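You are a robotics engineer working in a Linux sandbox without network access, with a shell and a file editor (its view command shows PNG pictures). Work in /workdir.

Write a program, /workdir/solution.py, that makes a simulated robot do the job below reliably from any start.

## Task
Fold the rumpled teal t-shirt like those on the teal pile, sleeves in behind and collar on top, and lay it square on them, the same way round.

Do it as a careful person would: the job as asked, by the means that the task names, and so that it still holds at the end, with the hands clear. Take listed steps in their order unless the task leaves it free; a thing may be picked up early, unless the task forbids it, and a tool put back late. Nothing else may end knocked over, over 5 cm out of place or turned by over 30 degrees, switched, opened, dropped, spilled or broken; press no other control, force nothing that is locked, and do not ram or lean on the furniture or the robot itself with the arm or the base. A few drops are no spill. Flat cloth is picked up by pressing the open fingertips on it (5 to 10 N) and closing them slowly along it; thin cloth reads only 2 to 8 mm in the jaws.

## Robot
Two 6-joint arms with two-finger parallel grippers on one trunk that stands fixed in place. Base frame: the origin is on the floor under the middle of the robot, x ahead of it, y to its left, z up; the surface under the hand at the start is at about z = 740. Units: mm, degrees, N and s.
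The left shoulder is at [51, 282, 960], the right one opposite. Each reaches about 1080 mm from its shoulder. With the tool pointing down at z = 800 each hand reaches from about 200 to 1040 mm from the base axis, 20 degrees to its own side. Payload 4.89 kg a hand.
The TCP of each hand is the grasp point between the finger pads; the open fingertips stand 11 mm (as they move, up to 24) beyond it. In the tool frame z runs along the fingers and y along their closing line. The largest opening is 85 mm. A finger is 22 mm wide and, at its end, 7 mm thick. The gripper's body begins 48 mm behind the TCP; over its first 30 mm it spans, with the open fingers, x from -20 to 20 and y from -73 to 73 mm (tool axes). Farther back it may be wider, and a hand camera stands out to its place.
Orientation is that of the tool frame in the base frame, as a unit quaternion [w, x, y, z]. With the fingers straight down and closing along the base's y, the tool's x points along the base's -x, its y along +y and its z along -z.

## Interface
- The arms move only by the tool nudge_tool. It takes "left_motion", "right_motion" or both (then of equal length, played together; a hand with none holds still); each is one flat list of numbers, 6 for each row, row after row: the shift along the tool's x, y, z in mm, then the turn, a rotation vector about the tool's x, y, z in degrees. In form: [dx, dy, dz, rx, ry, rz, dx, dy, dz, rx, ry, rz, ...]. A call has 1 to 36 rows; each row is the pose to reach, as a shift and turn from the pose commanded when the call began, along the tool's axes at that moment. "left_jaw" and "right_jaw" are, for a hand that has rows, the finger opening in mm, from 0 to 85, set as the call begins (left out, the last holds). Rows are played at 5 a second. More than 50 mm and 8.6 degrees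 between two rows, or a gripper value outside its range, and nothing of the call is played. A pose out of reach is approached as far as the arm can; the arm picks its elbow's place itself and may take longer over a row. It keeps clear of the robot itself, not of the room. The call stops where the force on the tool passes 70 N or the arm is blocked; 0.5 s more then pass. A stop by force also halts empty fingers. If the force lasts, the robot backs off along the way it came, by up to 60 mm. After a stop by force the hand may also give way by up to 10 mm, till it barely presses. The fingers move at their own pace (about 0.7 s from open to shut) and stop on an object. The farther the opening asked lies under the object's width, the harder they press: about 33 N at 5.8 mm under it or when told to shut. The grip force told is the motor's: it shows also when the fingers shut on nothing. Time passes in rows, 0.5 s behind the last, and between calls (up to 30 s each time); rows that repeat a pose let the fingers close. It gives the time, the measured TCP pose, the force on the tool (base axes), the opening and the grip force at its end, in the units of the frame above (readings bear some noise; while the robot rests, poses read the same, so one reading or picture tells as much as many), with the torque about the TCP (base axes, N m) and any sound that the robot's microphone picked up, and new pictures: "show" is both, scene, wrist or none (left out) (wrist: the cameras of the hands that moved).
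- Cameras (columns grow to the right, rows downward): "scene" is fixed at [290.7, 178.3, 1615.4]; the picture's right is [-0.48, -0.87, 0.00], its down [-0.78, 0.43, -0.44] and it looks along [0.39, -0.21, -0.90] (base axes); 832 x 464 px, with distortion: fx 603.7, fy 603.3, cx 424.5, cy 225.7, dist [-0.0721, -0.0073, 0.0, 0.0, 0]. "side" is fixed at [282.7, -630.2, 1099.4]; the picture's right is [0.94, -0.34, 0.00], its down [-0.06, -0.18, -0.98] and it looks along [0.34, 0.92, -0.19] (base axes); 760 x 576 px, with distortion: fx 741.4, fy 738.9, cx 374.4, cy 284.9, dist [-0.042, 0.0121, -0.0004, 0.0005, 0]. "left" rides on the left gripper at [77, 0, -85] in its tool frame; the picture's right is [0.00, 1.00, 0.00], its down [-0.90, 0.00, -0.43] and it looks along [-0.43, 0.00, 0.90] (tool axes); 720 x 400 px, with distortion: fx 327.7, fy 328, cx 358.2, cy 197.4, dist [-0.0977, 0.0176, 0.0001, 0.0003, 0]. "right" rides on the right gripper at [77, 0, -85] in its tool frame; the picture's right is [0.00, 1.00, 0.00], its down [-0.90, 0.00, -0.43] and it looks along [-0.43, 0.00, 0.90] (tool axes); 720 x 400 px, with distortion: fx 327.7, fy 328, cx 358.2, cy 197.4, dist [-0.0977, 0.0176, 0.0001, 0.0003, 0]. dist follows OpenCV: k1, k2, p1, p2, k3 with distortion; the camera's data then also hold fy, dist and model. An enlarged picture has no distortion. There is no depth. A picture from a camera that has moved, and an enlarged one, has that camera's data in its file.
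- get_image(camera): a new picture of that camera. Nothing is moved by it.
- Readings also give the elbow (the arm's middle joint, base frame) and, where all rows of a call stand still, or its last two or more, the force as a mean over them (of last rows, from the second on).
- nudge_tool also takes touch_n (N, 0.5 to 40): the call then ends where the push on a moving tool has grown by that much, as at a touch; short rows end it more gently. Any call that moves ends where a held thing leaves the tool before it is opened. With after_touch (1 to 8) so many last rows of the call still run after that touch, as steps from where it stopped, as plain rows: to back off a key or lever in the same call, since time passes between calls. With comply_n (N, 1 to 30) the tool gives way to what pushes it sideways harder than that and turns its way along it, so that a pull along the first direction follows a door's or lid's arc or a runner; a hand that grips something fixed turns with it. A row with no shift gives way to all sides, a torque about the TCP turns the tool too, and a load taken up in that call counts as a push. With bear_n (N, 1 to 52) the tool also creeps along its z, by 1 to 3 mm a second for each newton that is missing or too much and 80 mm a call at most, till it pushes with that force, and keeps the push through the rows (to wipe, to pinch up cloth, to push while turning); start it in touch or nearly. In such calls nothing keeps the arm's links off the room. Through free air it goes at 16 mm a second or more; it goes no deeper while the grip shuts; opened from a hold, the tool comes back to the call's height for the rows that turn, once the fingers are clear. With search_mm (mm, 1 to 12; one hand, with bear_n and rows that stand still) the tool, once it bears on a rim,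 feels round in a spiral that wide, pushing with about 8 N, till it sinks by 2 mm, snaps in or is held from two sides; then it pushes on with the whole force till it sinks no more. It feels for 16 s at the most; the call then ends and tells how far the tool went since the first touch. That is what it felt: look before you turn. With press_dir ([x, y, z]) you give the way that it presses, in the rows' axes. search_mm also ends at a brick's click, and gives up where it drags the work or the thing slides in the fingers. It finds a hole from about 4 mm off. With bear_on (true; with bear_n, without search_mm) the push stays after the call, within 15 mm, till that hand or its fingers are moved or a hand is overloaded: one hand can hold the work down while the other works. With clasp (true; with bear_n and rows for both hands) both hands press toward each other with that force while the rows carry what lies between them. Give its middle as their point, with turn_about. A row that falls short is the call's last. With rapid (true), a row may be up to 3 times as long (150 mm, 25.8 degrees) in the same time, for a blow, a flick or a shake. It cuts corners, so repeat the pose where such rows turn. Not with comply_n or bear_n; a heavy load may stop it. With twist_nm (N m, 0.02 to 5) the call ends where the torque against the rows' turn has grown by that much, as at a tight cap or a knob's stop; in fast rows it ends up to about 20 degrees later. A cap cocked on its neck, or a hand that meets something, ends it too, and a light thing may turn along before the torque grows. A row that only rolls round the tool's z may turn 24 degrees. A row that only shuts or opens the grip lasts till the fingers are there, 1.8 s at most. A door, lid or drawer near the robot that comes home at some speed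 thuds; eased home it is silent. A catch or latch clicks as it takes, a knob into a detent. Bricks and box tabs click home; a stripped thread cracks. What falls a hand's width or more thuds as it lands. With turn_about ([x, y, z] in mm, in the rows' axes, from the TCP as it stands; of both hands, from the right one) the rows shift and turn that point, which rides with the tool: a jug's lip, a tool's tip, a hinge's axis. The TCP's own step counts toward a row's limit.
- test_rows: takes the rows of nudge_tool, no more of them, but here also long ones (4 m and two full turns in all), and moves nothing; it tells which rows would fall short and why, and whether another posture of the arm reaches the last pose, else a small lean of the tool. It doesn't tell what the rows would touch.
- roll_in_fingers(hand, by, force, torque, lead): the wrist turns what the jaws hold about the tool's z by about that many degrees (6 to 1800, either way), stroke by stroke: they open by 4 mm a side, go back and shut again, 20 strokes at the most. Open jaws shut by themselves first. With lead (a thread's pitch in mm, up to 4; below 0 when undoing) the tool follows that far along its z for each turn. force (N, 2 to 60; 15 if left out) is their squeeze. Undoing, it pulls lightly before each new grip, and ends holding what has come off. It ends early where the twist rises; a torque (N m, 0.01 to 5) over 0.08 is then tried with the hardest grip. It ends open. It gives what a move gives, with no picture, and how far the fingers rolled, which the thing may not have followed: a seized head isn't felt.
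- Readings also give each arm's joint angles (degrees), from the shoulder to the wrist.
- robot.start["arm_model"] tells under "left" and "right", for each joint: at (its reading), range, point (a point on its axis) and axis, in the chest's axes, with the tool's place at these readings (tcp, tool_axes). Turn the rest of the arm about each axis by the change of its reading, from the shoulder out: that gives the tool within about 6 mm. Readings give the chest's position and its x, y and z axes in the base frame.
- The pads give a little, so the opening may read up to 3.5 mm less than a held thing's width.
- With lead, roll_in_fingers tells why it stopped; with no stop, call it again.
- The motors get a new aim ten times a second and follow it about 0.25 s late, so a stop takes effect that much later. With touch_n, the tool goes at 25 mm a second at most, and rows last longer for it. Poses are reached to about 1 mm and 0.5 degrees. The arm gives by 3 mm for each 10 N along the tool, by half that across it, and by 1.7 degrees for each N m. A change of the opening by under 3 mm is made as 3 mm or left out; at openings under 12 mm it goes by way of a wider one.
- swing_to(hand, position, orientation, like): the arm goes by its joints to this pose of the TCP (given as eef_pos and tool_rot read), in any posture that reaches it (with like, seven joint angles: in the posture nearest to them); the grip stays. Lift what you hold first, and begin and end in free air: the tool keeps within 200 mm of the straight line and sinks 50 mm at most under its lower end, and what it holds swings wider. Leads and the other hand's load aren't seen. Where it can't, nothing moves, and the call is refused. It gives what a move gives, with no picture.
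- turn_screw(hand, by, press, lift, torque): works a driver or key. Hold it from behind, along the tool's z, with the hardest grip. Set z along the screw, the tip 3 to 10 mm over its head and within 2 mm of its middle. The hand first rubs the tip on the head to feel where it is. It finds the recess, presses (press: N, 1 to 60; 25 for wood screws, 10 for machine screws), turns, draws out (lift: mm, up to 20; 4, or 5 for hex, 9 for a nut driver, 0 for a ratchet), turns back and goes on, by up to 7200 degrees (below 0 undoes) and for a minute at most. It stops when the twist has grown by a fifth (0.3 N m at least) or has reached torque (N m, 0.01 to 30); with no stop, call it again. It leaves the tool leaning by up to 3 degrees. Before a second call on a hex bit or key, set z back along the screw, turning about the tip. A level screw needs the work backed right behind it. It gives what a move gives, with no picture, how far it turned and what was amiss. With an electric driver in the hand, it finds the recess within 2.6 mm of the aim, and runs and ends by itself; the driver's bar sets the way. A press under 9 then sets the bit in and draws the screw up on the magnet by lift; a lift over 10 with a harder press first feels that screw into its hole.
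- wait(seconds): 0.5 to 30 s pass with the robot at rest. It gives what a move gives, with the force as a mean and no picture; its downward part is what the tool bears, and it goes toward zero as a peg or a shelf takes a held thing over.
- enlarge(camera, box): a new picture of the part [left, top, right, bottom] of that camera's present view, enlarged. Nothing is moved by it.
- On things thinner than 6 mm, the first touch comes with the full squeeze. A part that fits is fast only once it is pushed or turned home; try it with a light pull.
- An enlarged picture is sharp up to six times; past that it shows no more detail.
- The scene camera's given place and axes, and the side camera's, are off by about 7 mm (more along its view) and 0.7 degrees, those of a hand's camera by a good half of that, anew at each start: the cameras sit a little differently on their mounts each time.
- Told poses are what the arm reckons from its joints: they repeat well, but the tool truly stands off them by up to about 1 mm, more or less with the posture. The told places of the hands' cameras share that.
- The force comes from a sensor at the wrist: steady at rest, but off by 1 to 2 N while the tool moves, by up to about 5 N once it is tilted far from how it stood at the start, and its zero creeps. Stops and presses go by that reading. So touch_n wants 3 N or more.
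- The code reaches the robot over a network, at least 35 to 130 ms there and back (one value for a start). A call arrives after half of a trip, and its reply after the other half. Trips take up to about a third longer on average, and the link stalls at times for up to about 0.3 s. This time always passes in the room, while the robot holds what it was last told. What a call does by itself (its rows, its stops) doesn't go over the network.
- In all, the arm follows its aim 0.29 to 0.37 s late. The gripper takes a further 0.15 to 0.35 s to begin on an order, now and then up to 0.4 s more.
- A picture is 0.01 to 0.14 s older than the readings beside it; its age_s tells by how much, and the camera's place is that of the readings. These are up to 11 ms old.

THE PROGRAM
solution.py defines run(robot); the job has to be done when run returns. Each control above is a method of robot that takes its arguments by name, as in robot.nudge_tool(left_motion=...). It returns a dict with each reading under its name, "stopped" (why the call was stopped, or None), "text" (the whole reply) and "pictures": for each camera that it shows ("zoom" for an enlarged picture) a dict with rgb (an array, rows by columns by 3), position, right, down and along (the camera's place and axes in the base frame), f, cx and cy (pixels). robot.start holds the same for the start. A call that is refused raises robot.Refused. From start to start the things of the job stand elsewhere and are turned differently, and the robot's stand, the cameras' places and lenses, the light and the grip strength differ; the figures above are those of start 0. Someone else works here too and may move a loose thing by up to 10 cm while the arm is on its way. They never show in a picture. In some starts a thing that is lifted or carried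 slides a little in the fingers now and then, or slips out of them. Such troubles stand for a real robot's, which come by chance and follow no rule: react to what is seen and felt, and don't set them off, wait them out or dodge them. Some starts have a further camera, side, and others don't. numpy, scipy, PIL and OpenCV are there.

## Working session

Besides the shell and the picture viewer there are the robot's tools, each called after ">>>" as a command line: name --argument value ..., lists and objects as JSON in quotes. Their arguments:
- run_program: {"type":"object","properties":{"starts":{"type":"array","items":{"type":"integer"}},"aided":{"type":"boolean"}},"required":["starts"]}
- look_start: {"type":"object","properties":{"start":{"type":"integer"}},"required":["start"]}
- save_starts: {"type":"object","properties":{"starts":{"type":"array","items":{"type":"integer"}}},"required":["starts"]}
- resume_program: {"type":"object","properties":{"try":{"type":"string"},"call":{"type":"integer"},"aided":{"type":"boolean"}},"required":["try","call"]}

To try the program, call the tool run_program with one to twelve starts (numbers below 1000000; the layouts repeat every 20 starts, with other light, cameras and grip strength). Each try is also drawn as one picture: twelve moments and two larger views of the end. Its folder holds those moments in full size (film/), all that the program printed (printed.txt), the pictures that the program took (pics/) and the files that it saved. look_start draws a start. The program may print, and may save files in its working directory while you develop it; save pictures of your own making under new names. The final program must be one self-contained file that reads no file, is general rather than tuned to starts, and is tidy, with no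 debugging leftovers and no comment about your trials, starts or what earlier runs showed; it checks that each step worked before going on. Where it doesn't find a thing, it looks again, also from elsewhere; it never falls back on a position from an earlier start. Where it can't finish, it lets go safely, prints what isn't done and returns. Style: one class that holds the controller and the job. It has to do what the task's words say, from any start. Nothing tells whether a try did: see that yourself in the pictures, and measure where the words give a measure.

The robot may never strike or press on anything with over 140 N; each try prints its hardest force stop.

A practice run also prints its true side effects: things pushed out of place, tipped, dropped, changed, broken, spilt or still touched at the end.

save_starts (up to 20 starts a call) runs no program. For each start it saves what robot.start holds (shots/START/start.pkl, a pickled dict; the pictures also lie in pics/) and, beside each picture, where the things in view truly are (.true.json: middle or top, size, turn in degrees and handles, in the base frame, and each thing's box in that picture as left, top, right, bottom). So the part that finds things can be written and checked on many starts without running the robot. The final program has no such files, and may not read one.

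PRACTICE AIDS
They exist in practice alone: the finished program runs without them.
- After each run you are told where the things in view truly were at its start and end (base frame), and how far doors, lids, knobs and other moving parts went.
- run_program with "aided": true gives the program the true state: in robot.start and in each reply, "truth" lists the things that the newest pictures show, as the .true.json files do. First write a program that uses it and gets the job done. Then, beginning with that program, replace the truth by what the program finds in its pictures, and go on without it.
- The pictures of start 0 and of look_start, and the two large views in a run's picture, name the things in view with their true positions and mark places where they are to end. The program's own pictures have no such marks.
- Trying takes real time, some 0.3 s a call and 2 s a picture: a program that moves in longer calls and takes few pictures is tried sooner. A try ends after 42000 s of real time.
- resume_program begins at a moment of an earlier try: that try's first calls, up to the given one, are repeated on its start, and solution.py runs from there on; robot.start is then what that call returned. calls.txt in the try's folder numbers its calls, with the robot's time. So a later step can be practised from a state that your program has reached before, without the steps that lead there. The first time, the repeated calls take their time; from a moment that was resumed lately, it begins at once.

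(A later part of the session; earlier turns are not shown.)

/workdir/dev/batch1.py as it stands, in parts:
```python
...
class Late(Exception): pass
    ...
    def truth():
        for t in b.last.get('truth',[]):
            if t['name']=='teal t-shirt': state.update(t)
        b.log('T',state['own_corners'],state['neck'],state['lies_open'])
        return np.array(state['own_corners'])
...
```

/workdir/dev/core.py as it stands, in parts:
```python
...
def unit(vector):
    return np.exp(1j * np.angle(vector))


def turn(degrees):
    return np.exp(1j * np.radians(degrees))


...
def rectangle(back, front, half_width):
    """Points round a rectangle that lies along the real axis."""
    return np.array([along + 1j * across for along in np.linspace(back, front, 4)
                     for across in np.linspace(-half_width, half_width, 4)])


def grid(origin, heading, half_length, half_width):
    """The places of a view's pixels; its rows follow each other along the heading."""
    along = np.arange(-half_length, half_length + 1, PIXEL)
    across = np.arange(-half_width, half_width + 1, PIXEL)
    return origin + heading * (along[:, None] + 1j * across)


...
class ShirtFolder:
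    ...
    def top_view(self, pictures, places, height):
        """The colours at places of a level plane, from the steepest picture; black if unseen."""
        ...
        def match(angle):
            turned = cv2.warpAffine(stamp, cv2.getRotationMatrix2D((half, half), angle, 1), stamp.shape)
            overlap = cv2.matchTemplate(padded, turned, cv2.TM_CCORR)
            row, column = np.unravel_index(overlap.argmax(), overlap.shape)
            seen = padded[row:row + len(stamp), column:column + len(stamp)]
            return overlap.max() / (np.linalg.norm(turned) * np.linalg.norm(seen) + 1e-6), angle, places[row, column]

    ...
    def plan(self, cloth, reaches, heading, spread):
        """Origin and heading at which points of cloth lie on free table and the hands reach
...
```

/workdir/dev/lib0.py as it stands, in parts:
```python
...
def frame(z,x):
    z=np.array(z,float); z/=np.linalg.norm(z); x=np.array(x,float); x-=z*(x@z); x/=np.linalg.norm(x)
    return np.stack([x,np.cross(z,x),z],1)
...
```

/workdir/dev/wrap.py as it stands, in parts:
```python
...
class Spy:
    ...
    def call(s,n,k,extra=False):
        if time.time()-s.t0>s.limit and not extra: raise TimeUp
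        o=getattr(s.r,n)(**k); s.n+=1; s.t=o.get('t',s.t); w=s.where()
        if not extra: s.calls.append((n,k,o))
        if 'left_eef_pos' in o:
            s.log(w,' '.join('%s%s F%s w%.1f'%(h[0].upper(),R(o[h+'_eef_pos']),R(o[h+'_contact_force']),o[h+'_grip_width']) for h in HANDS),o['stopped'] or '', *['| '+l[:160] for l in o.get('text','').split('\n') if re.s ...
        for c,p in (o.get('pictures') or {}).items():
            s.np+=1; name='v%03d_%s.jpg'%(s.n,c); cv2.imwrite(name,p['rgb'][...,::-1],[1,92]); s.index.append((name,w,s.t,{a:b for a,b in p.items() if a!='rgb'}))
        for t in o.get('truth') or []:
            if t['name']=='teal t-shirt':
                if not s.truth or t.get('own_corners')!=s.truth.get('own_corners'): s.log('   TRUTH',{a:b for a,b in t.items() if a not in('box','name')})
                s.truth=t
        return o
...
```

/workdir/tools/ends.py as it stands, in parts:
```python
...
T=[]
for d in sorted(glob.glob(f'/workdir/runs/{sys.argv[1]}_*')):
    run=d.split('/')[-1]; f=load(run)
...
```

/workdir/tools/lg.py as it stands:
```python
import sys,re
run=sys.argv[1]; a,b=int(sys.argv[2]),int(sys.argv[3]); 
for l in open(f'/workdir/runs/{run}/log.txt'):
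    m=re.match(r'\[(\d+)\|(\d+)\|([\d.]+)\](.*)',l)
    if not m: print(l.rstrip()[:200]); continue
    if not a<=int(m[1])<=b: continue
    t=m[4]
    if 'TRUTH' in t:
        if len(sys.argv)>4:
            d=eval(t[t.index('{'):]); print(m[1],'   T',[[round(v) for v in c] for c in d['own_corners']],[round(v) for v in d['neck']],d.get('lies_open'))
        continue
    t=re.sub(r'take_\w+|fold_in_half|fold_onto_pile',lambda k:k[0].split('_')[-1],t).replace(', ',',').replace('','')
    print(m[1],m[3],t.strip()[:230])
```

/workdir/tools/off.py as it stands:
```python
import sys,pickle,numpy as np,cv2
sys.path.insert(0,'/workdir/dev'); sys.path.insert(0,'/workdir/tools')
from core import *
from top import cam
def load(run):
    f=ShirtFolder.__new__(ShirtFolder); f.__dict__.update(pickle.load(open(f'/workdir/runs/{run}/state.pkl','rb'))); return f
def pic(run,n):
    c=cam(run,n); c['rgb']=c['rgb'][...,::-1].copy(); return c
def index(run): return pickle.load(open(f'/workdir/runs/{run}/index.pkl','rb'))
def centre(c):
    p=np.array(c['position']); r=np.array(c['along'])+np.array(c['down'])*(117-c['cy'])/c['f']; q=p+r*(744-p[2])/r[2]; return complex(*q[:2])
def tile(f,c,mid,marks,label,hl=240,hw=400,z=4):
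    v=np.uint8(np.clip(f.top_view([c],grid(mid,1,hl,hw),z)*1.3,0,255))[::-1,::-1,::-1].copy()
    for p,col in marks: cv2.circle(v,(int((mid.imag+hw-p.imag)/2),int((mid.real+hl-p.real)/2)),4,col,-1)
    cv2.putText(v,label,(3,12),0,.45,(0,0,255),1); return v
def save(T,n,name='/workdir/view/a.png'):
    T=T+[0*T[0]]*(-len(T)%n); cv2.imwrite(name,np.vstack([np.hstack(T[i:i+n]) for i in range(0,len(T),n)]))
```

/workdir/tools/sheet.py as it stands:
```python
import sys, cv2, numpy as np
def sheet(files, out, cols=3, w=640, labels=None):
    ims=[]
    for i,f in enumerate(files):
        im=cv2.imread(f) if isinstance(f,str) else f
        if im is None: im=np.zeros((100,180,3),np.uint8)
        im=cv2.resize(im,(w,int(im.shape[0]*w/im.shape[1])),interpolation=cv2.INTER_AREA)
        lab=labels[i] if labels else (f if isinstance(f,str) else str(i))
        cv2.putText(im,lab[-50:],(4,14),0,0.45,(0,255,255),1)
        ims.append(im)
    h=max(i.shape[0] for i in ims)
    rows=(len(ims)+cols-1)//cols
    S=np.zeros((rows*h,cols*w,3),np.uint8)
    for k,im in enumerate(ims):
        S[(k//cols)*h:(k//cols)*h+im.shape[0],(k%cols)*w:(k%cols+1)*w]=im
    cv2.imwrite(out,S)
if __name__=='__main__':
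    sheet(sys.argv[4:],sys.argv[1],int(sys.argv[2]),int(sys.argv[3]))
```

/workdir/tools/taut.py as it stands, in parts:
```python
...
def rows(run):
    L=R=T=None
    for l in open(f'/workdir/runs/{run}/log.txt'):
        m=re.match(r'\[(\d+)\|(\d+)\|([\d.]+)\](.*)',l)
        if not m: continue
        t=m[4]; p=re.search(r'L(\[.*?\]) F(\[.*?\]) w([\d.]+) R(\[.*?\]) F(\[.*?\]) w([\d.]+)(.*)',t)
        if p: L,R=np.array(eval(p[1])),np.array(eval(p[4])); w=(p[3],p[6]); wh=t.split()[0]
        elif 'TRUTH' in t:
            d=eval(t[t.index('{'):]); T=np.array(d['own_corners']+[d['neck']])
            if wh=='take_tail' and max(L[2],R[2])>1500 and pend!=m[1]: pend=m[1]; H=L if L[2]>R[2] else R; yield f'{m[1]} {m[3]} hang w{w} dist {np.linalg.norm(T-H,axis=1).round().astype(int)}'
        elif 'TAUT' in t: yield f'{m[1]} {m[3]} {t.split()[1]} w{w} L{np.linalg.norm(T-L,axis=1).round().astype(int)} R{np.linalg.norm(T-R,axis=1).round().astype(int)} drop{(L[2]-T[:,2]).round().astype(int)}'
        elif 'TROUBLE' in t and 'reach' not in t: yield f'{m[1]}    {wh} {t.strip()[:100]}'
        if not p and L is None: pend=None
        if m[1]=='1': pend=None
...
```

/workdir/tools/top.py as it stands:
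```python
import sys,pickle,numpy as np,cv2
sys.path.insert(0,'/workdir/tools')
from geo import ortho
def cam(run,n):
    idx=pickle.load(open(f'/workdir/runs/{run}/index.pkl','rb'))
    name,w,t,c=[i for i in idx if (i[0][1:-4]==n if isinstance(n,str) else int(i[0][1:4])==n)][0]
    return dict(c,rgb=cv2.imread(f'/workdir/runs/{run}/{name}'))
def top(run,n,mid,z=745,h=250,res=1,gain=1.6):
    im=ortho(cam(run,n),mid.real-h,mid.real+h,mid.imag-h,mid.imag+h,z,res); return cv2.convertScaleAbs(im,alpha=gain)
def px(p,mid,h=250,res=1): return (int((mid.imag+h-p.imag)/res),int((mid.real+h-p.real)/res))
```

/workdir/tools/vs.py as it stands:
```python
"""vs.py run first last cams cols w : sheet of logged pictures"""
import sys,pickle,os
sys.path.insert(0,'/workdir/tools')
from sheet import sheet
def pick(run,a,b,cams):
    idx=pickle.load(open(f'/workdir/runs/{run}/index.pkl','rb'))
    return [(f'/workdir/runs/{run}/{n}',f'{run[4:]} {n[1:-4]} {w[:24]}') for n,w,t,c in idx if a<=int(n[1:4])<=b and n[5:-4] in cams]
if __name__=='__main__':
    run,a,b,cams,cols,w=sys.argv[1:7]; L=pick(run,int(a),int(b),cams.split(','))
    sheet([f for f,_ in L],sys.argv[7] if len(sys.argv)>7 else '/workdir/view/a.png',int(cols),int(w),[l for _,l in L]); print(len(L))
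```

View /workdir/view/a.png

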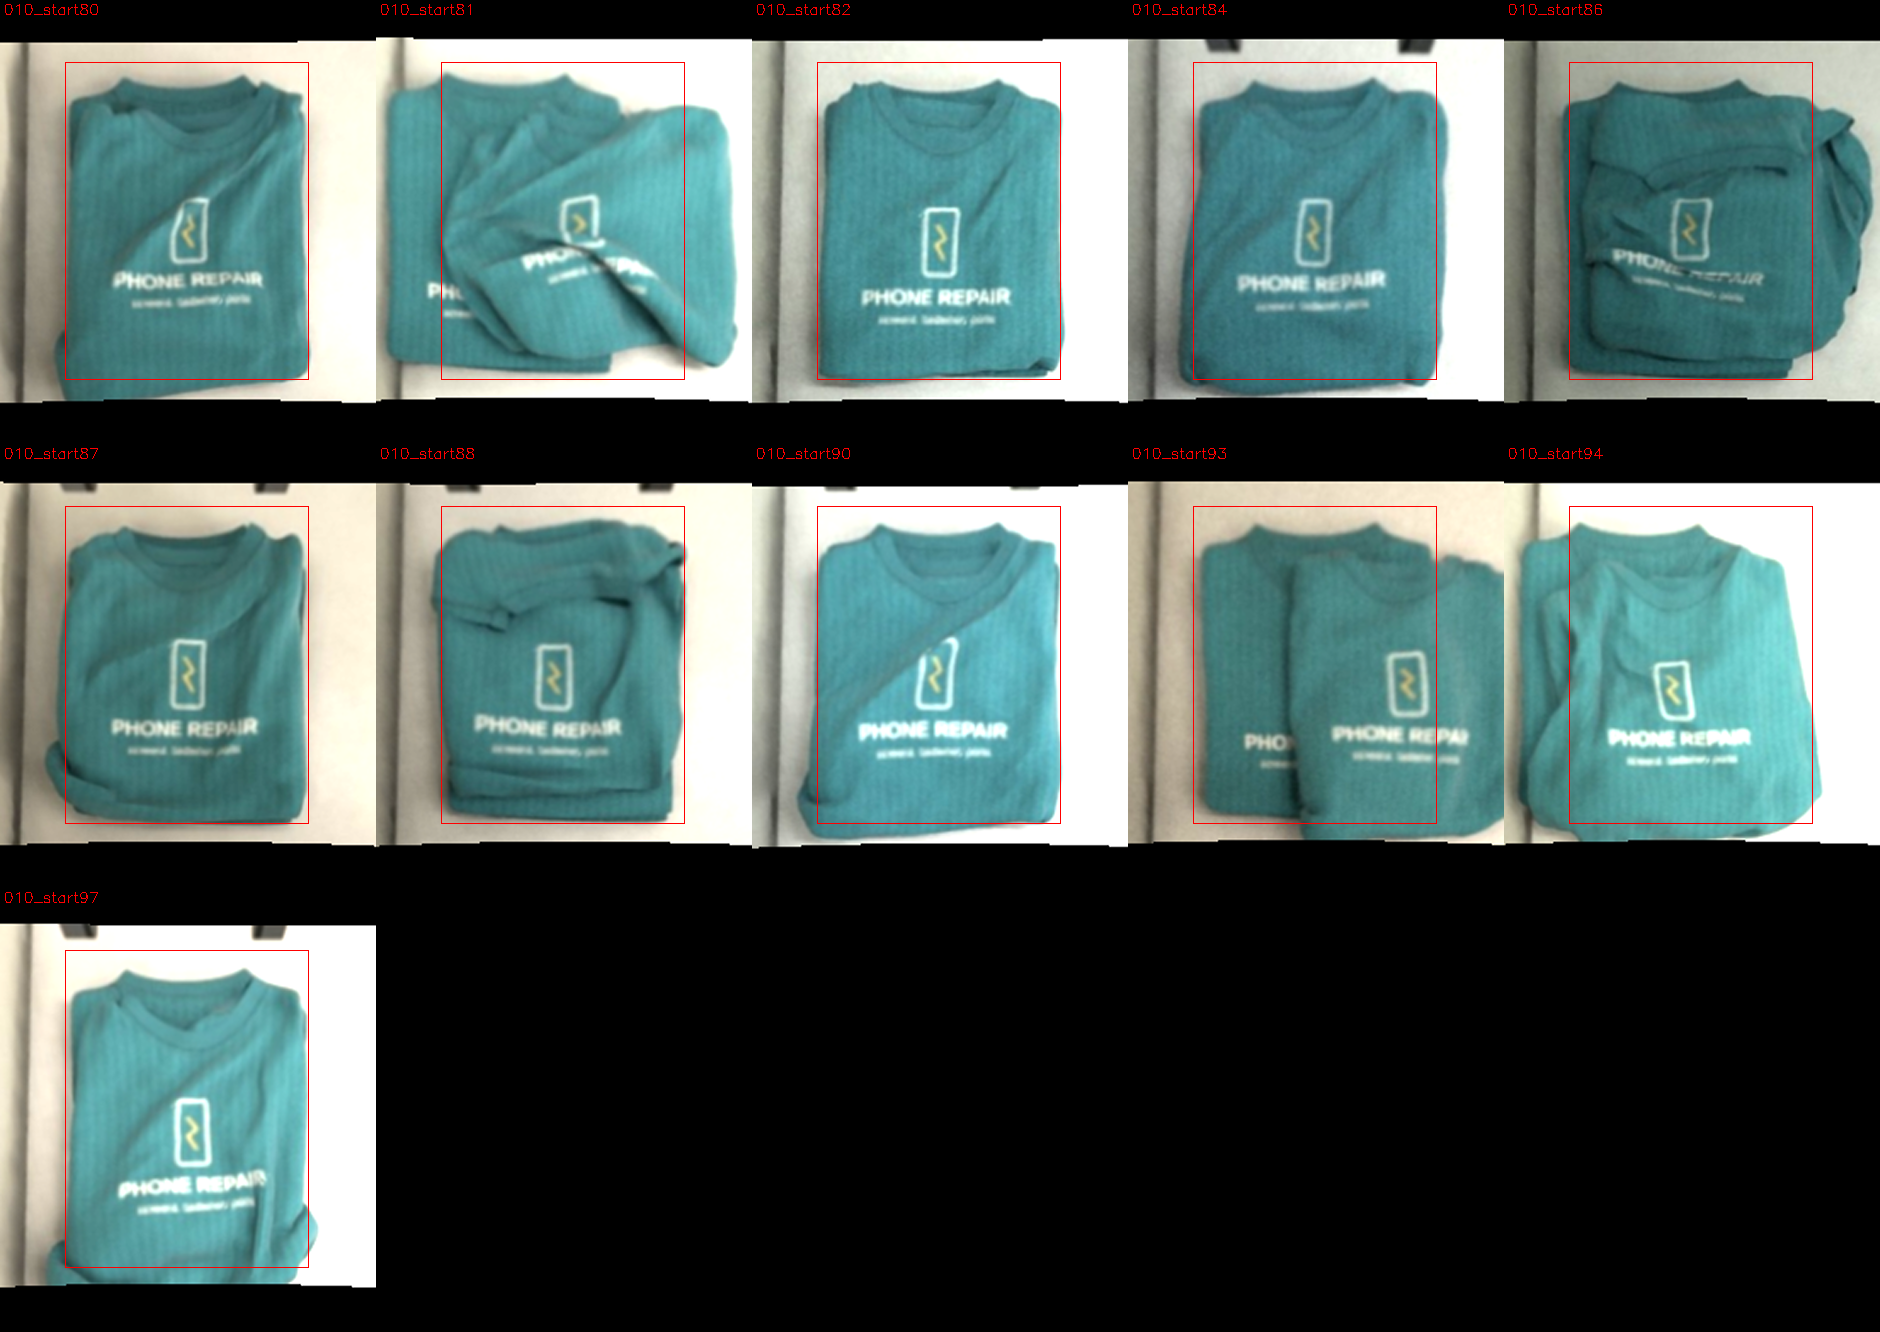

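```bash
cd /workdir; python3 tools/lg.py 010_start97 62 130 T | grep -v "^[0-9]* [0-9.]* $" | cut -c1-190 | head -100
```

```text
62 99.1 lay_out/release L[604,-13,1240] F[0,0,0] w39.5 R[964,-251,960] F[0,0,0] w45.1
62    T [[574, -279, 742], [583, 181, 745], [980, 281, 751], [965, -242, 756]] [917, -24, 746] 0.67
63 101.1 lay_out/corners L[582,188,996] F[0,0,0] w39.5 R[572,-275,995] F[0,0,0] w40.3
63 101.1 corner (582+184j) -39
63 101.1 corner (576-279j) 48
64 102.3 lay_out/corners/pinch L[597,172,833] F[0,0,0] w39.5 R[589,-266,834] F[-1,0,0] w40.3
65 103.6 lay_out/corners/pinch L[596,172,765] F[-1,1,6] w40.0 R[589,-266,765] F[0,0,5] w40.3
65    T [[573, -278, 742], [590, 181, 742], [980, 281, 751], [965, -242, 756]] [917, -24, 746] 0.67
66 104.5 lay_out/corners/pinch/shift L[596,172,765] F[0,1,7] w40.0 R[590,-266,764] F[-2,-1,10] w40.9
67 106.3 lay_out/corners/pinch/shift L[596,160,767] F[0,-1,9] w3.9 R[589,-265,766] F[-1,2,13] w3.9
67    T [[576, -279, 749], [588, 166, 748], [980, 281, 751], [958, -240, 756]] [916, -23, 746] 0.66
67 106.3 plan (612-28j) 1
68 109.6 lay_out/pull_taut L[479,168,1456] F[0,0,0] w3.6 R[490,-229,1456] F[0,0,-1] w3.9
68    T [[472, -228, 1437], [472, 166, 1435], [437, 174, 859], [469, -297, 892]] [479, -70, 773] 0.13
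69 110.7 lay_out/pull_taut L[478,194,1460] F[0,-1,0] w3.6 R[486,-255,1460] F[0,2,0] w3.9
69    T [[468, -254, 1441], [471, 192, 1439], [457, 202, 864], [548, -308, 895]] [526, -62, 784] 0.11
70 111.6 lay_out/pull_taut L[478,218,1461] F[0,-6,0] w3.9 R[486,-279,1460] F[0,7,-1] w4.5
70    T [[468, -278, 1442], [471, 216, 1440], [467, 180, 871], [542, -265, 894]] [482, -50, 799] 0.08
70 111.6 TAUT 486 ['left','right']
71    T [[468, -278, 1442], [471, 216, 1440], [473, 182, 872], [547, -266, 894]] [480, -54, 798] 0.08
72    T [[468, -278, 1442], [471, 216, 1440], [478, 186, 872], [552, -269, 895]] [478, -55, 798] 0.09
73 115.0 lay_out L[1008,203,890] F[-1,-1,1] w3.6 R[1017,-246,892] F[-1,1,0] w3.9
73    T [[1004, -244, 870], [1006, 200, 868], [592, 223, 749], [641, -261, 742]] [488, -64, 709] 0.74
74    T [[1004, -244, 869], [1007, 200, 867], [592, 223, 749], [641, -261, 742]] [488, -64, 709] 0.74
76 117.2 lay_out/release L[983,209,956] F[0,0,1] w44.8 R[992,-250,957] F[0,1,0] w44.8
76    T [[1021, -266, 761], [956, 147, 746], [592, 223, 749], [641, -261, 742]] [488, -64, 709] 0.78
77 119.7 lay_out/study_end/measure_shirt/look L[575,4,1280] F[0,0,1] w44.8 R[390,-440,1158] F[0,0,0] w44.8
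78 119.7 match (703-60j) -176.0 0.98
78 119.7 top edge [-999,100,150,198,210,210,212,210,208,221,225,225,205,175,127,-999,-999]
78 119.7 grip (183-192j)
78 119.7 grip (182+168j)
79 121.8 half/pinch L[504,117,833] F[0,0,1] w39.5 R[534,-240,834] F[0,0,0] w40.0
80 123.1 half/pinch L[507,118,765] F[0,2,5] w39.5 R[533,-241,765] F[0,0,4] w40.0
80    T [[1021, -266, 761], [956, 147, 746], [592, 223, 749], [641, -261, 741]] [487, -64, 710] 0.78
81 124.0 half/pinch/shift L[507,117,764] F[-1,1,9] w40.0 R[533,-241,764] F[-2,0,8] w40.0
81    T [[1021, -266, 761], [956, 147, 746], [592, 223, 749], [641, -261, 742]] [488, -64, 709] 0.78
82 125.7 half/pinch/shift L[509,105,766] F[-1,-1,13] w3.1 R[533,-229,766] F[0,2,12] w3.9
82    T [[1021, -266, 761], [956, 147, 746], [575, 210, 750], [637, -257, 741]] [482, -66, 712] 0.77
82 125.7 plan (708+52j) 106
83 129.4 half/pull_taut L[824,252,1398] F[0,-1,0] w2.8 R[528,169,1395] F[0,0,0] w3.6
83    T [[486, 97, 776], [882, 244, 790], [834, 198, 1247], [508, 199, 1218]] [668, 260, 1305] 0.12
84 130.3 half/pull_taut L[838,258,1402] F[-1,-1,0] w2.8 R[512,164,1402] F[0,0,-1] w3.6
84    T [[481, 98, 781], [897, 244, 796], [862, 196, 1254], [493, 192, 1224]] [666, 262, 1346] 0.15
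85 131.2 half/pull_taut L[851,262,1403] F[-3,-1,0] w3.1 R[498,161,1401] F[2,0,-1] w3.9
85    T [[497, 82, 780], [893, 272, 798], [889, 201, 1254], [478, 186, 1222]] [669, 254, 1381] 0.13
86 132.1 half/pull_taut L[866,265,1403] F[-7,-1,0] w3.1 R[484,156,1401] F[6,2,-1] w3.9
86    T [[564, 86, 784], [898, 208, 800], [900, 201, 1255], [459, 176, 1222]] [667, 251, 1386] 0.14
86 132.1 TAUT 384 ['left','right']
87    T [[567, 84, 785], [897, 206, 799], [899, 203, 1255], [458, 176, 1222]] [667, 251, 1385] 0.14
88    T [[568, 82, 785], [896, 206, 799], [895, 204, 1254], [457, 176, 1222]] [667, 251, 1386] 0.14
89 134.2 half L[891,137,1316] F[-3,-1,0] w2.8 R[532,34,1317] F[3,1,-1] w3.9
89    T [[498, 49, 737], [904, 168, 742], [907, 69, 1168], [511, 49, 1140]] [698, 123, 1283] 0.14
90    T [[498, 49, 737], [904, 168, 742], [910, 66, 1169], [512, 50, 1140]] [698, 123, 1283] 0.14
91    T [[498, 49, 737], [904, 168, 742], [910, 68, 1168], [512, 49, 1139]] [698, 122, 1283] 0.14
92 137.1 half L[951,-78,1019] F[-3,-2,0] w2.8 R[596,-179,1017] F[2,0,0] w3.9
92    T [[493, 45, 745], [907, 164, 744], [972, -143, 873], [561, -179, 836]] [759, -91, 985] 0.45
93    T [[493, 45, 745], [907, 164, 744], [974, -147, 874], [561, -181, 836]] [759, -90, 985] 0.45
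94    T [[493, 45, 745], [907, 164, 744], [975, -150, 875], [561, -182, 836]] [759, -90, 985] 0.45
95 140.7 half L[867,213,775] F[-1,1,1] w2.8 R[511,110,776] F[2,-1,2] w3.6
95    T [[489, 80, 739], [900, 183, 742], [910, 89, 780], [525, -26, 753]] [664, 203, 742] 0.44
98 143.6 half/release L[873,192,841] F[0,2,0] w45.1 R[517,87,841] F[0,-1,-1] w45.1
98    T [[489, 80, 739], [900, 183, 743], [911, 88, 781], [525, -26, 754]] [663, 202, 742] 0.44
99 146.7 pile/find_pile_again/look L[683,432,1275] F[0,0,0] w45.1 R[390,-439,1160] F[0,0,0] w45.1
100 146.7 match (662+433j) 1.0 1.0
101 148.8 pile/measure_shirt/look L[617,48,1278] F[0,1,1] w45.1 R[391,-440,1160] F[0,0,0] w45.1
102 148.8 match (740+5j) 110.0 0.97
102 148.8 half fold -128 collar 260 length 388 356
102 148.8 half top edge [175,191,208,227,210,207,213,228,223,212,170]
103 151.3 pile/pinch L[804,232,823] F[0,1,1] w80.1 R[906,-44,826] F[0,0,0] w80.4
104 152.6 pile/pinch L[804,232,755] F[0,1,6] w80.9 R[904,-43,758] F[0,0,5] w80.9
105 158.2 pile/pinch/shift L[804,231,766] F[-3,-3,25] w4.5 R[904,-41,768] F[-4,3,21] w7.6
105    T [[516, 91, 742], [897, 183, 743], [926, 96, 780], [552, -18, 754]] [703, 212, 742] 0.41
106 162.3 pile L[875,273,1281] F[-3,0,0] w3.9 R[584,271,1282] F[2,-2,-1] w7.3
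106    T [[559, 242, 835], [638, 277, 1036], [761, 246, 1093], [749, 320, 815]] [890, 260, 1149] 0.11
107    T [[559, 243, 835], [639, 276, 1036], [760, 247, 1093], [749, 319, 815]] [890, 260, 1149] 0.11
108    T [[559, 248, 834], [641, 278, 1036], [760, 247, 1093], [750, 318, 814]] [889, 260, 1149] 0.11
109 164.5 pile L[872,472,1149] F[0,1,0] w3.9 R[579,468,1147] F[0,-2,-1] w7.3
109    T [[513, 427, 748], [645, 484, 911], [752, 445, 956], [727, 369, 785]] [876, 458, 1012] 0.13
110    T [[513, 427, 747], [647, 487, 911], [753, 446, 956], [727, 369, 785]] [876, 459, 1011] 0.13
111    T [[514, 428, 748], [652, 495, 911], [753, 454, 954], [727, 369, 785]] [877, 461, 1011] 0.13
112 166.3 pile L[872,514,1018] F[0,1,0] w3.9 R[579,510,1019] F[-1,-1,0] w7.3
112    T [[504, 421, 752], [648, 557, 787], [748, 510, 823], [727, 370, 790]] [870, 512, 881] 0.2
113    T [[504, 421, 752], [648, 557, 787], [748, 509, 823], [727, 370, 790]] [870, 511, 881] 0.2
114    T [[504, 421, 752], [647, 557, 787], [748, 507, 823], [727, 370, 790]] [870, 510, 881] 0.2
115 168.8 pile L[875,314,821] F[0,2,0] w3.9 R[583,309,821] F[0,0,1] w7.3
115    T [[502, 420, 752], [673, 513, 787], [736, 470, 797], [727, 369, 783]] [856, 428, 781] 0.3
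118 170.8 pile/release L[876,274,878] F[0,2,0] w34.7 R[584,268,878] F[-2,0,0] w34.7
118    T [[502, 420, 752], [673, 514, 786], [737, 471, 796], [727, 369, 783]] [856, 428, 781] 0.31
119 173.4 look L[679,432,1275] F[0,0,1] w34.7 R[388,-437,1164] F[0,0,0] w35.3
120 173.4 match (664+423j) 4.5 0.97
120 173.4 OFFSET (2-10j) 3.5
121 175.3 look L[845,434,1034] F[1,1,1] w34.7 R[391,-439,1161] F[-1,0,0] w34.7
123 176.9 look L[626,432,1036] F[0,0,0] w34.7 R[389,-440,1160] F[0,0,0] w35.3
```

```bash
cd /workdir; python3 tools/vs.py 010_start97 78 130 side,scene 5 380
```

```text
18
```

View /workdir/view/a.png

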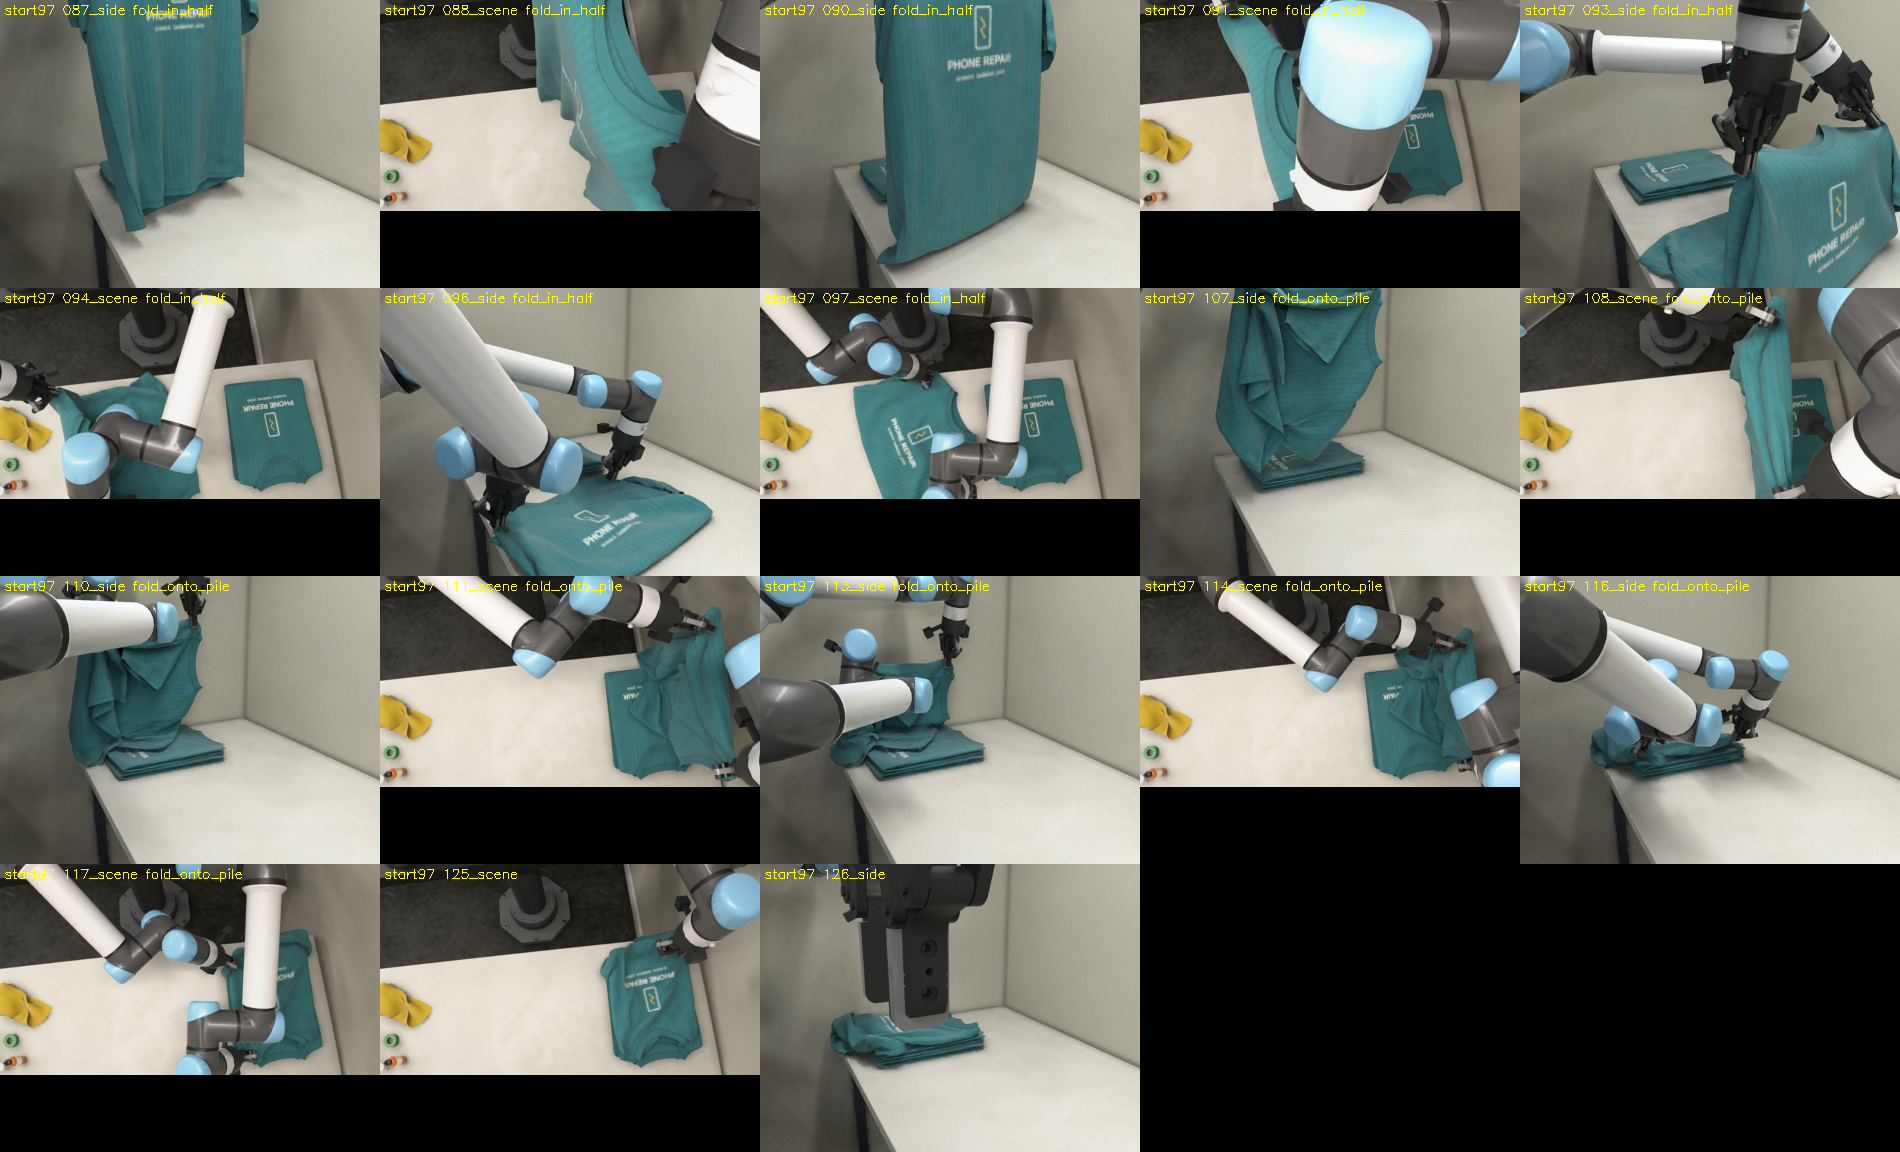

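```bash
cd /workdir; cat > tools/folds.py <<'E'
"""folds.py runs : truth in the lettering's frame at the top lay, after the half fold, at the end"""
import sys,re,glob,numpy as np
def C(s): return complex(s.strip('()'))
def R(z): return '(%d,%d)'%(round(z.real),round(z.imag))
for d in sorted(sum((glob.glob('/workdir/runs/'+a) for a in sys.argv[1:]),[])):
    print('==',d[14:]); T=None; frame=None; plan=None
    def show(tag,fr):
        if T: print('  ',tag,'hem',*[R((complex(*c[:2])-fr[0])/fr[1]) for c in T['own_corners'][:2]],'sl',*[R((complex(*c[:2])-fr[0])/fr[1]) for c in T['own_corners'][2:]],'neck',R((complex(*T['neck'][:2])-fr[0])/fr[1]),round(T['neck'][2]))
    for l in open(d+'/log.txt'):
        m=re.match(r'\[(\d+)\|(\d+)\|([\d.]+)\]\s*(.*)',l)
        if not m: continue
        t=m[4]; w=t.split()
        if w[0]=='TRUTH': T=eval(t[t.index('{'):])
        elif w[0]=='plan': plan=(C(w[1]),np.exp(1j*np.radians(float(w[2]))))
        elif w[0]=='match': frame=(C(w[1]),np.exp(1j*np.radians(float(w[2])))); sc=w[3]
        elif w[0]=='fit': frame=(C(w[2]),np.exp(1j*np.radians(float(w[3])))); sc='fit'+w[1]
        elif t.startswith('top edge'):
            print(' ',m[1],'top: lettering at',R((frame[0]-plan[0])/plan[1]),round(np.angle(-frame[1]/plan[1],deg=True)),sc,t[9:].replace(' ','').replace('-999','_')); show('top',frame); g=[]
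        elif w[0]=='grip': g.append(w[1])
        elif t.startswith('half fold'):
            print(' ',m[1],'grips',*g,'half: lettering at',R((frame[0]-plan[0])/plan[1]),round(np.angle(frame[1]/plan[1],deg=True)),sc,'fold',w[2]); show('half',frame)
        elif t.startswith('half top'): print('   ',t[14:].replace(' ','').replace('-999','_'))
        elif w[0]=='OFFSET': show('end '+w[1]+w[2],frame)
E
python3 tools/folds.py '010_start8[024578]' '010_start9*' 010_start81
```

```text
== 010_start80
  77 top: lettering at (124,-25) 0 0.98 [_,_,148,190,217,229,247,226,224,230,239,215,165,104,38,_,_]
   top hem (-255,214) (-325,-48) sl (84,-227) (22,222) neck (226,-10) 742
  100 grips (181-188j) (190+128j) half: lettering at (-64,4) 3 0.94 fold -124
   half hem (166,175) (126,-193) sl (37,-199) (-6,129) neck (212,-7) 742
    [192,207,221,233,213,210,218,230,217,171,175]
   end (16-4j)1.0 hem (-17,-48) (-51,83) sl (100,69) (66,-42) neck (195,-2) 781
== 010_start81
  641 top: lettering at (132,-29) -2 0.98 [_,90,132,179,212,226,239,212,212,225,229,210,171,87,_,_,_]
   top hem (-226,172) (-236,-57) sl (76,-298) (76,203) neck (217,-20) 742
  658 grips (179-180j) (182+136j) half: lettering at (-52,4) -2 0.96 fold -107
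   half hem (118,143) (161,-202) sl (42,-269) (-16,206) neck (201,-3) 756
    [191,208,222,227,224,214,213,217,198,179,61]
   end (6-286j)-1.0 hem (163,66) (172,-70) sl (89,-11) (39,39) neck (200,-7) 744
   end (38-14j)-5.5 hem (95,-84) (155,-127) sl (65,-94) (38,-31) neck (171,-34) 781
== 010_start82
  154 top: lettering at (220,0) 1 0.97 [_,_,150,174,205,225,229,206,206,226,225,211,189,166,122,_,_]
   top hem (-130,232) (-154,-167) sl (140,-246) (112,246) neck (197,-9) 741
  172 grips (165-188j) (153+192j) half: lettering at (-72,0) 0 0.98 fold -90
   half hem (191,257) (192,-172) sl (41,-282) (38,234) neck (214,0) 749
    [194,212,228,240,230,232,232,236,230,224,212]
   end (2+2j)-0.5 hem (176,-45) (186,-97) sl (67,31) (84,-71) neck (214,-2) 788
== 010_start84
  74 top: lettering at (134,-9) 0 0.98 [_,_,126,158,196,210,220,204,204,212,222,200,162,96,_,_,_]
   top hem (-376,90) (-236,-190) sl (125,-254) (66,231) neck (209,-20) 742
  91 grips (175-164j) (173+132j) half: lettering at (-61,-6) -1 0.93 fold -124
   half hem (154,57) (124,-187) sl (15,-218) (-5,234) neck (191,4) 754
    [161,201,214,229,203,194,197,213,194,155,69]
   end (16+4j)0.5 hem (131,20) (134,-20) sl (36,-57) (6,-30) neck (186,3) 783
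== 010_start85
  75 top: lettering at (132,-15) 0 0.98 [_,_,120,130,207,233,245,220,222,234,233,213,163,82,_,_,_]
   top hem (-247,221) (-307,-76) sl (118,-246) (78,218) neck (223,-18) 742
  97 grips (200-148j) (190+128j) half: lettering at (-56,17) -3 0.94 fold -136
   half hem (115,115) (113,-184) sl (13,-202) (4,142) neck (211,-6) 742
    [151,201,231,237,217,210,216,232,204,130,-56]
  216 top: lettering at (134,-9) 2 0.98 [_,126,162,197,217,236,253,247,238,236,243,230,210,177,135,_,_]
   top hem (-235,219) (-267,-219) sl (109,-297) (118,254) neck (240,1) 742
== 010_start87
  59 top: lettering at (469,-33) -8 fit4.7 [_,194,193,214,220,232,263,256,252,247,241,233,226,214,202,_,_]
   top hem (-25,197) (79,87) sl (117,-224) (199,230) neck (230,-140) 742
  208 top: lettering at (126,-19) -2 0.98 [_,_,130,185,216,236,251,224,224,237,235,216,179,89,68,_,_]
   top hem (-243,194) (-313,-208) sl (105,-266) (51,251) neck (229,-15) 742
  225 grips (180-188j) (193+128j) half: lettering at (-64,4) 1 0.98 fold -113
   half hem (152,109) (177,-202) sl (49,-276) (-5,161) neck (224,2) 746
    [196,211,227,239,222,218,222,237,223,205,138]
   end (20-4j)0.0 hem (143,-9) (178,-54) sl (81,46) (87,-37) neck (209,3) 782
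== 010_start88
  76 top: lettering at (143,5) -12 fit6.7 [_,_,146,197,217,237,254,267,276,267,253,234,217,193,131,74,_]
   top hem (-227,-256) (-270,196) sl (98,256) (134,-192) neck (268,48) 742
  99 grips (183-192j) (180+192j) half: lettering at (-108,-21) -7 0.88 fold -71
   half hem (179,283) (284,-148) sl (87,-240) (96,246) neck (162,-20) 755
    [218,247,277,268,255,246,235,224,215,204,193]
   end (16+10j)-2.5 hem (170,-47) (214,-69) sl (150,-17) (141,-42) neck (143,-10) 812
== 010_start90
  74 top: lettering at (106,-31) 1 0.97 [_,_,136,183,212,223,232,209,208,219,230,221,200,169,72,_,_]
   top hem (-307,244) (-341,-174) sl (127,-245) (76,236) neck (211,-6) 708
  91 grips (178-192j) (164+188j) half: lettering at (-60,3) 4 0.97 fold -106
   half hem (112,197) (152,-187) sl (51,-291) (42,184) neck (218,-12) 745
    [184,202,222,234,218,218,226,220,196,193,173]
   end (12+6j)-0.5 hem (103,-21) (155,-49) sl (69,42) (79,-48) neck (202,-15) 781
== 010_start93
  75 top: lettering at (148,-16) 3 0.98 [_,_,138,182,210,228,238,226,228,237,239,228,209,149,_,_,_]
   top hem (-242,198) (-244,-203) sl (133,-252) (56,227) neck (232,-14) 742
  92 grips (180-180j) (188+164j) half: lettering at (-58,0) 1 0.98 fold -113
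   half hem (105,182) (156,-216) sl (39,-294) (25,182) neck (207,-2) 742
    [180,203,221,231,208,204,218,231,225,211,150]
   end (4-115j)-2.0 hem (86,-33) (158,-22) sl (57,10) (71,-42) neck (206,19) 783
   end (8-104j)-1.5 hem (82,-46) (154,-35) sl (53,-3) (66,-55) neck (201,7) 781
== 010_start94
  76 top: lettering at (114,-14) -2 0.98 [_,53,114,181,220,233,240,227,220,219,236,217,176,107,_,_,_]
   top hem (-273,232) (-281,-174) sl (57,-281) (50,227) neck (222,-9) 724
  93 grips (192-176j) (192+132j) half: lettering at (-60,-2) 2 0.95 fold -114
   half hem (175,140) (137,-207) sl (30,-276) (12,214) neck (209,-2) 752
    [175,203,220,233,213,208,214,233,212,188,93]
   end (2-101j)-4.0 hem (111,44) (115,-12) sl (59,10) (16,32) neck (190,14) 793
   end (-0+20j)2.0 hem (111,38) (108,-37) sl (49,-22) (30,26) neck (183,0) 794
== 010_start97
  78 top: lettering at (90,-34) 3 0.98 [_,100,150,198,210,210,212,210,208,221,225,225,205,175,127,_,_]
   top hem (-303,228) (-267,-189) sl (91,-290) (76,196) neck (215,-11) 709
  102 grips (183-192j) (182+168j) half: lettering at (-54,-18) 4 0.97 fold -128
   half hem (156,210) (113,-211) sl (20,-189) (44,213) neck (211,5) 742
    [175,191,208,227,210,207,213,228,223,212,170]
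   end (2-10j)3.5 hem (-162,10) (16,90) sl (77,42) (59,-59) neck (192,-10) 781
```

```bash
cd /workdir; cat > tools/halves.py <<'E'
"""halves.py kind runs : top views in the lettering's frame (kind: top or half)"""
import sys,glob,re
sys.path.insert(0,'/workdir/tools')
from off import *
def C(s): return complex(s.strip('()'))
T=[]; kind=sys.argv[1]
for d in sorted(sum((glob.glob('/workdir/runs/'+a) for a in sys.argv[2:]),[])):
    run=d.split('/')[-1]; f=load(run); truth=None
    for l in open(d+'/log.txt'):
        m=re.match(r'\[(\d+)\|(\d+)\|([\d.]+)\]\s*(.*)',l)
        if not m: continue
        t=m[4]; w=t.split()
        if w[0]=='TRUTH': truth=eval(t[t.index('{'):])
        elif w[0]=='match': frame=(C(w[1]),turn(float(w[2])))
        elif w[0]=='fit': frame=(C(w[2]),turn(float(w[3])))
        elif t.startswith('half fold' if kind=='half' else 'top edge'):
            c=pic(run,int(m[1])); c['position']=np.array(c['position'])
            e=f.eye_error*unit(complex(*(-np.array(c['down']))[:2])); c['position']-=[e.real,e.imag,0]
            v=f.top_view([c],grid(frame[0]+50*frame[1],frame[1],230,320),4); v=np.uint8(np.clip(v*1.5,0,255))[::-1,::-1,::-1].copy(); k=.72; v=cv2.resize(v,None,fx=2*k,fy=2*k,interpolation=cv2.INTER_CUBIC)
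            P=lambda z:(int((320-z.imag)*k),int((280-z.real)*k))
            cv2.rectangle(v,P(255+143j),P(-105-143j),(0,0,255),1)
            if truth:
                for q,col in zip(truth['own_corners'],((255,0,0),(255,0,0),(0,255,255),(0,255,255))): cv2.circle(v,P((complex(*q[:2])-frame[0])/frame[1]),3,col,-1)
            cv2.putText(v,run+' '+m[1],(3,14),0,.5,(0,0,255),1); T.append(v)
save(T,4)
E
python3 tools/halves.py half '010_*'; cp view/a.png view/b.png; python3 tools/halves.py top '010_*'
```

```text
(no output)
```

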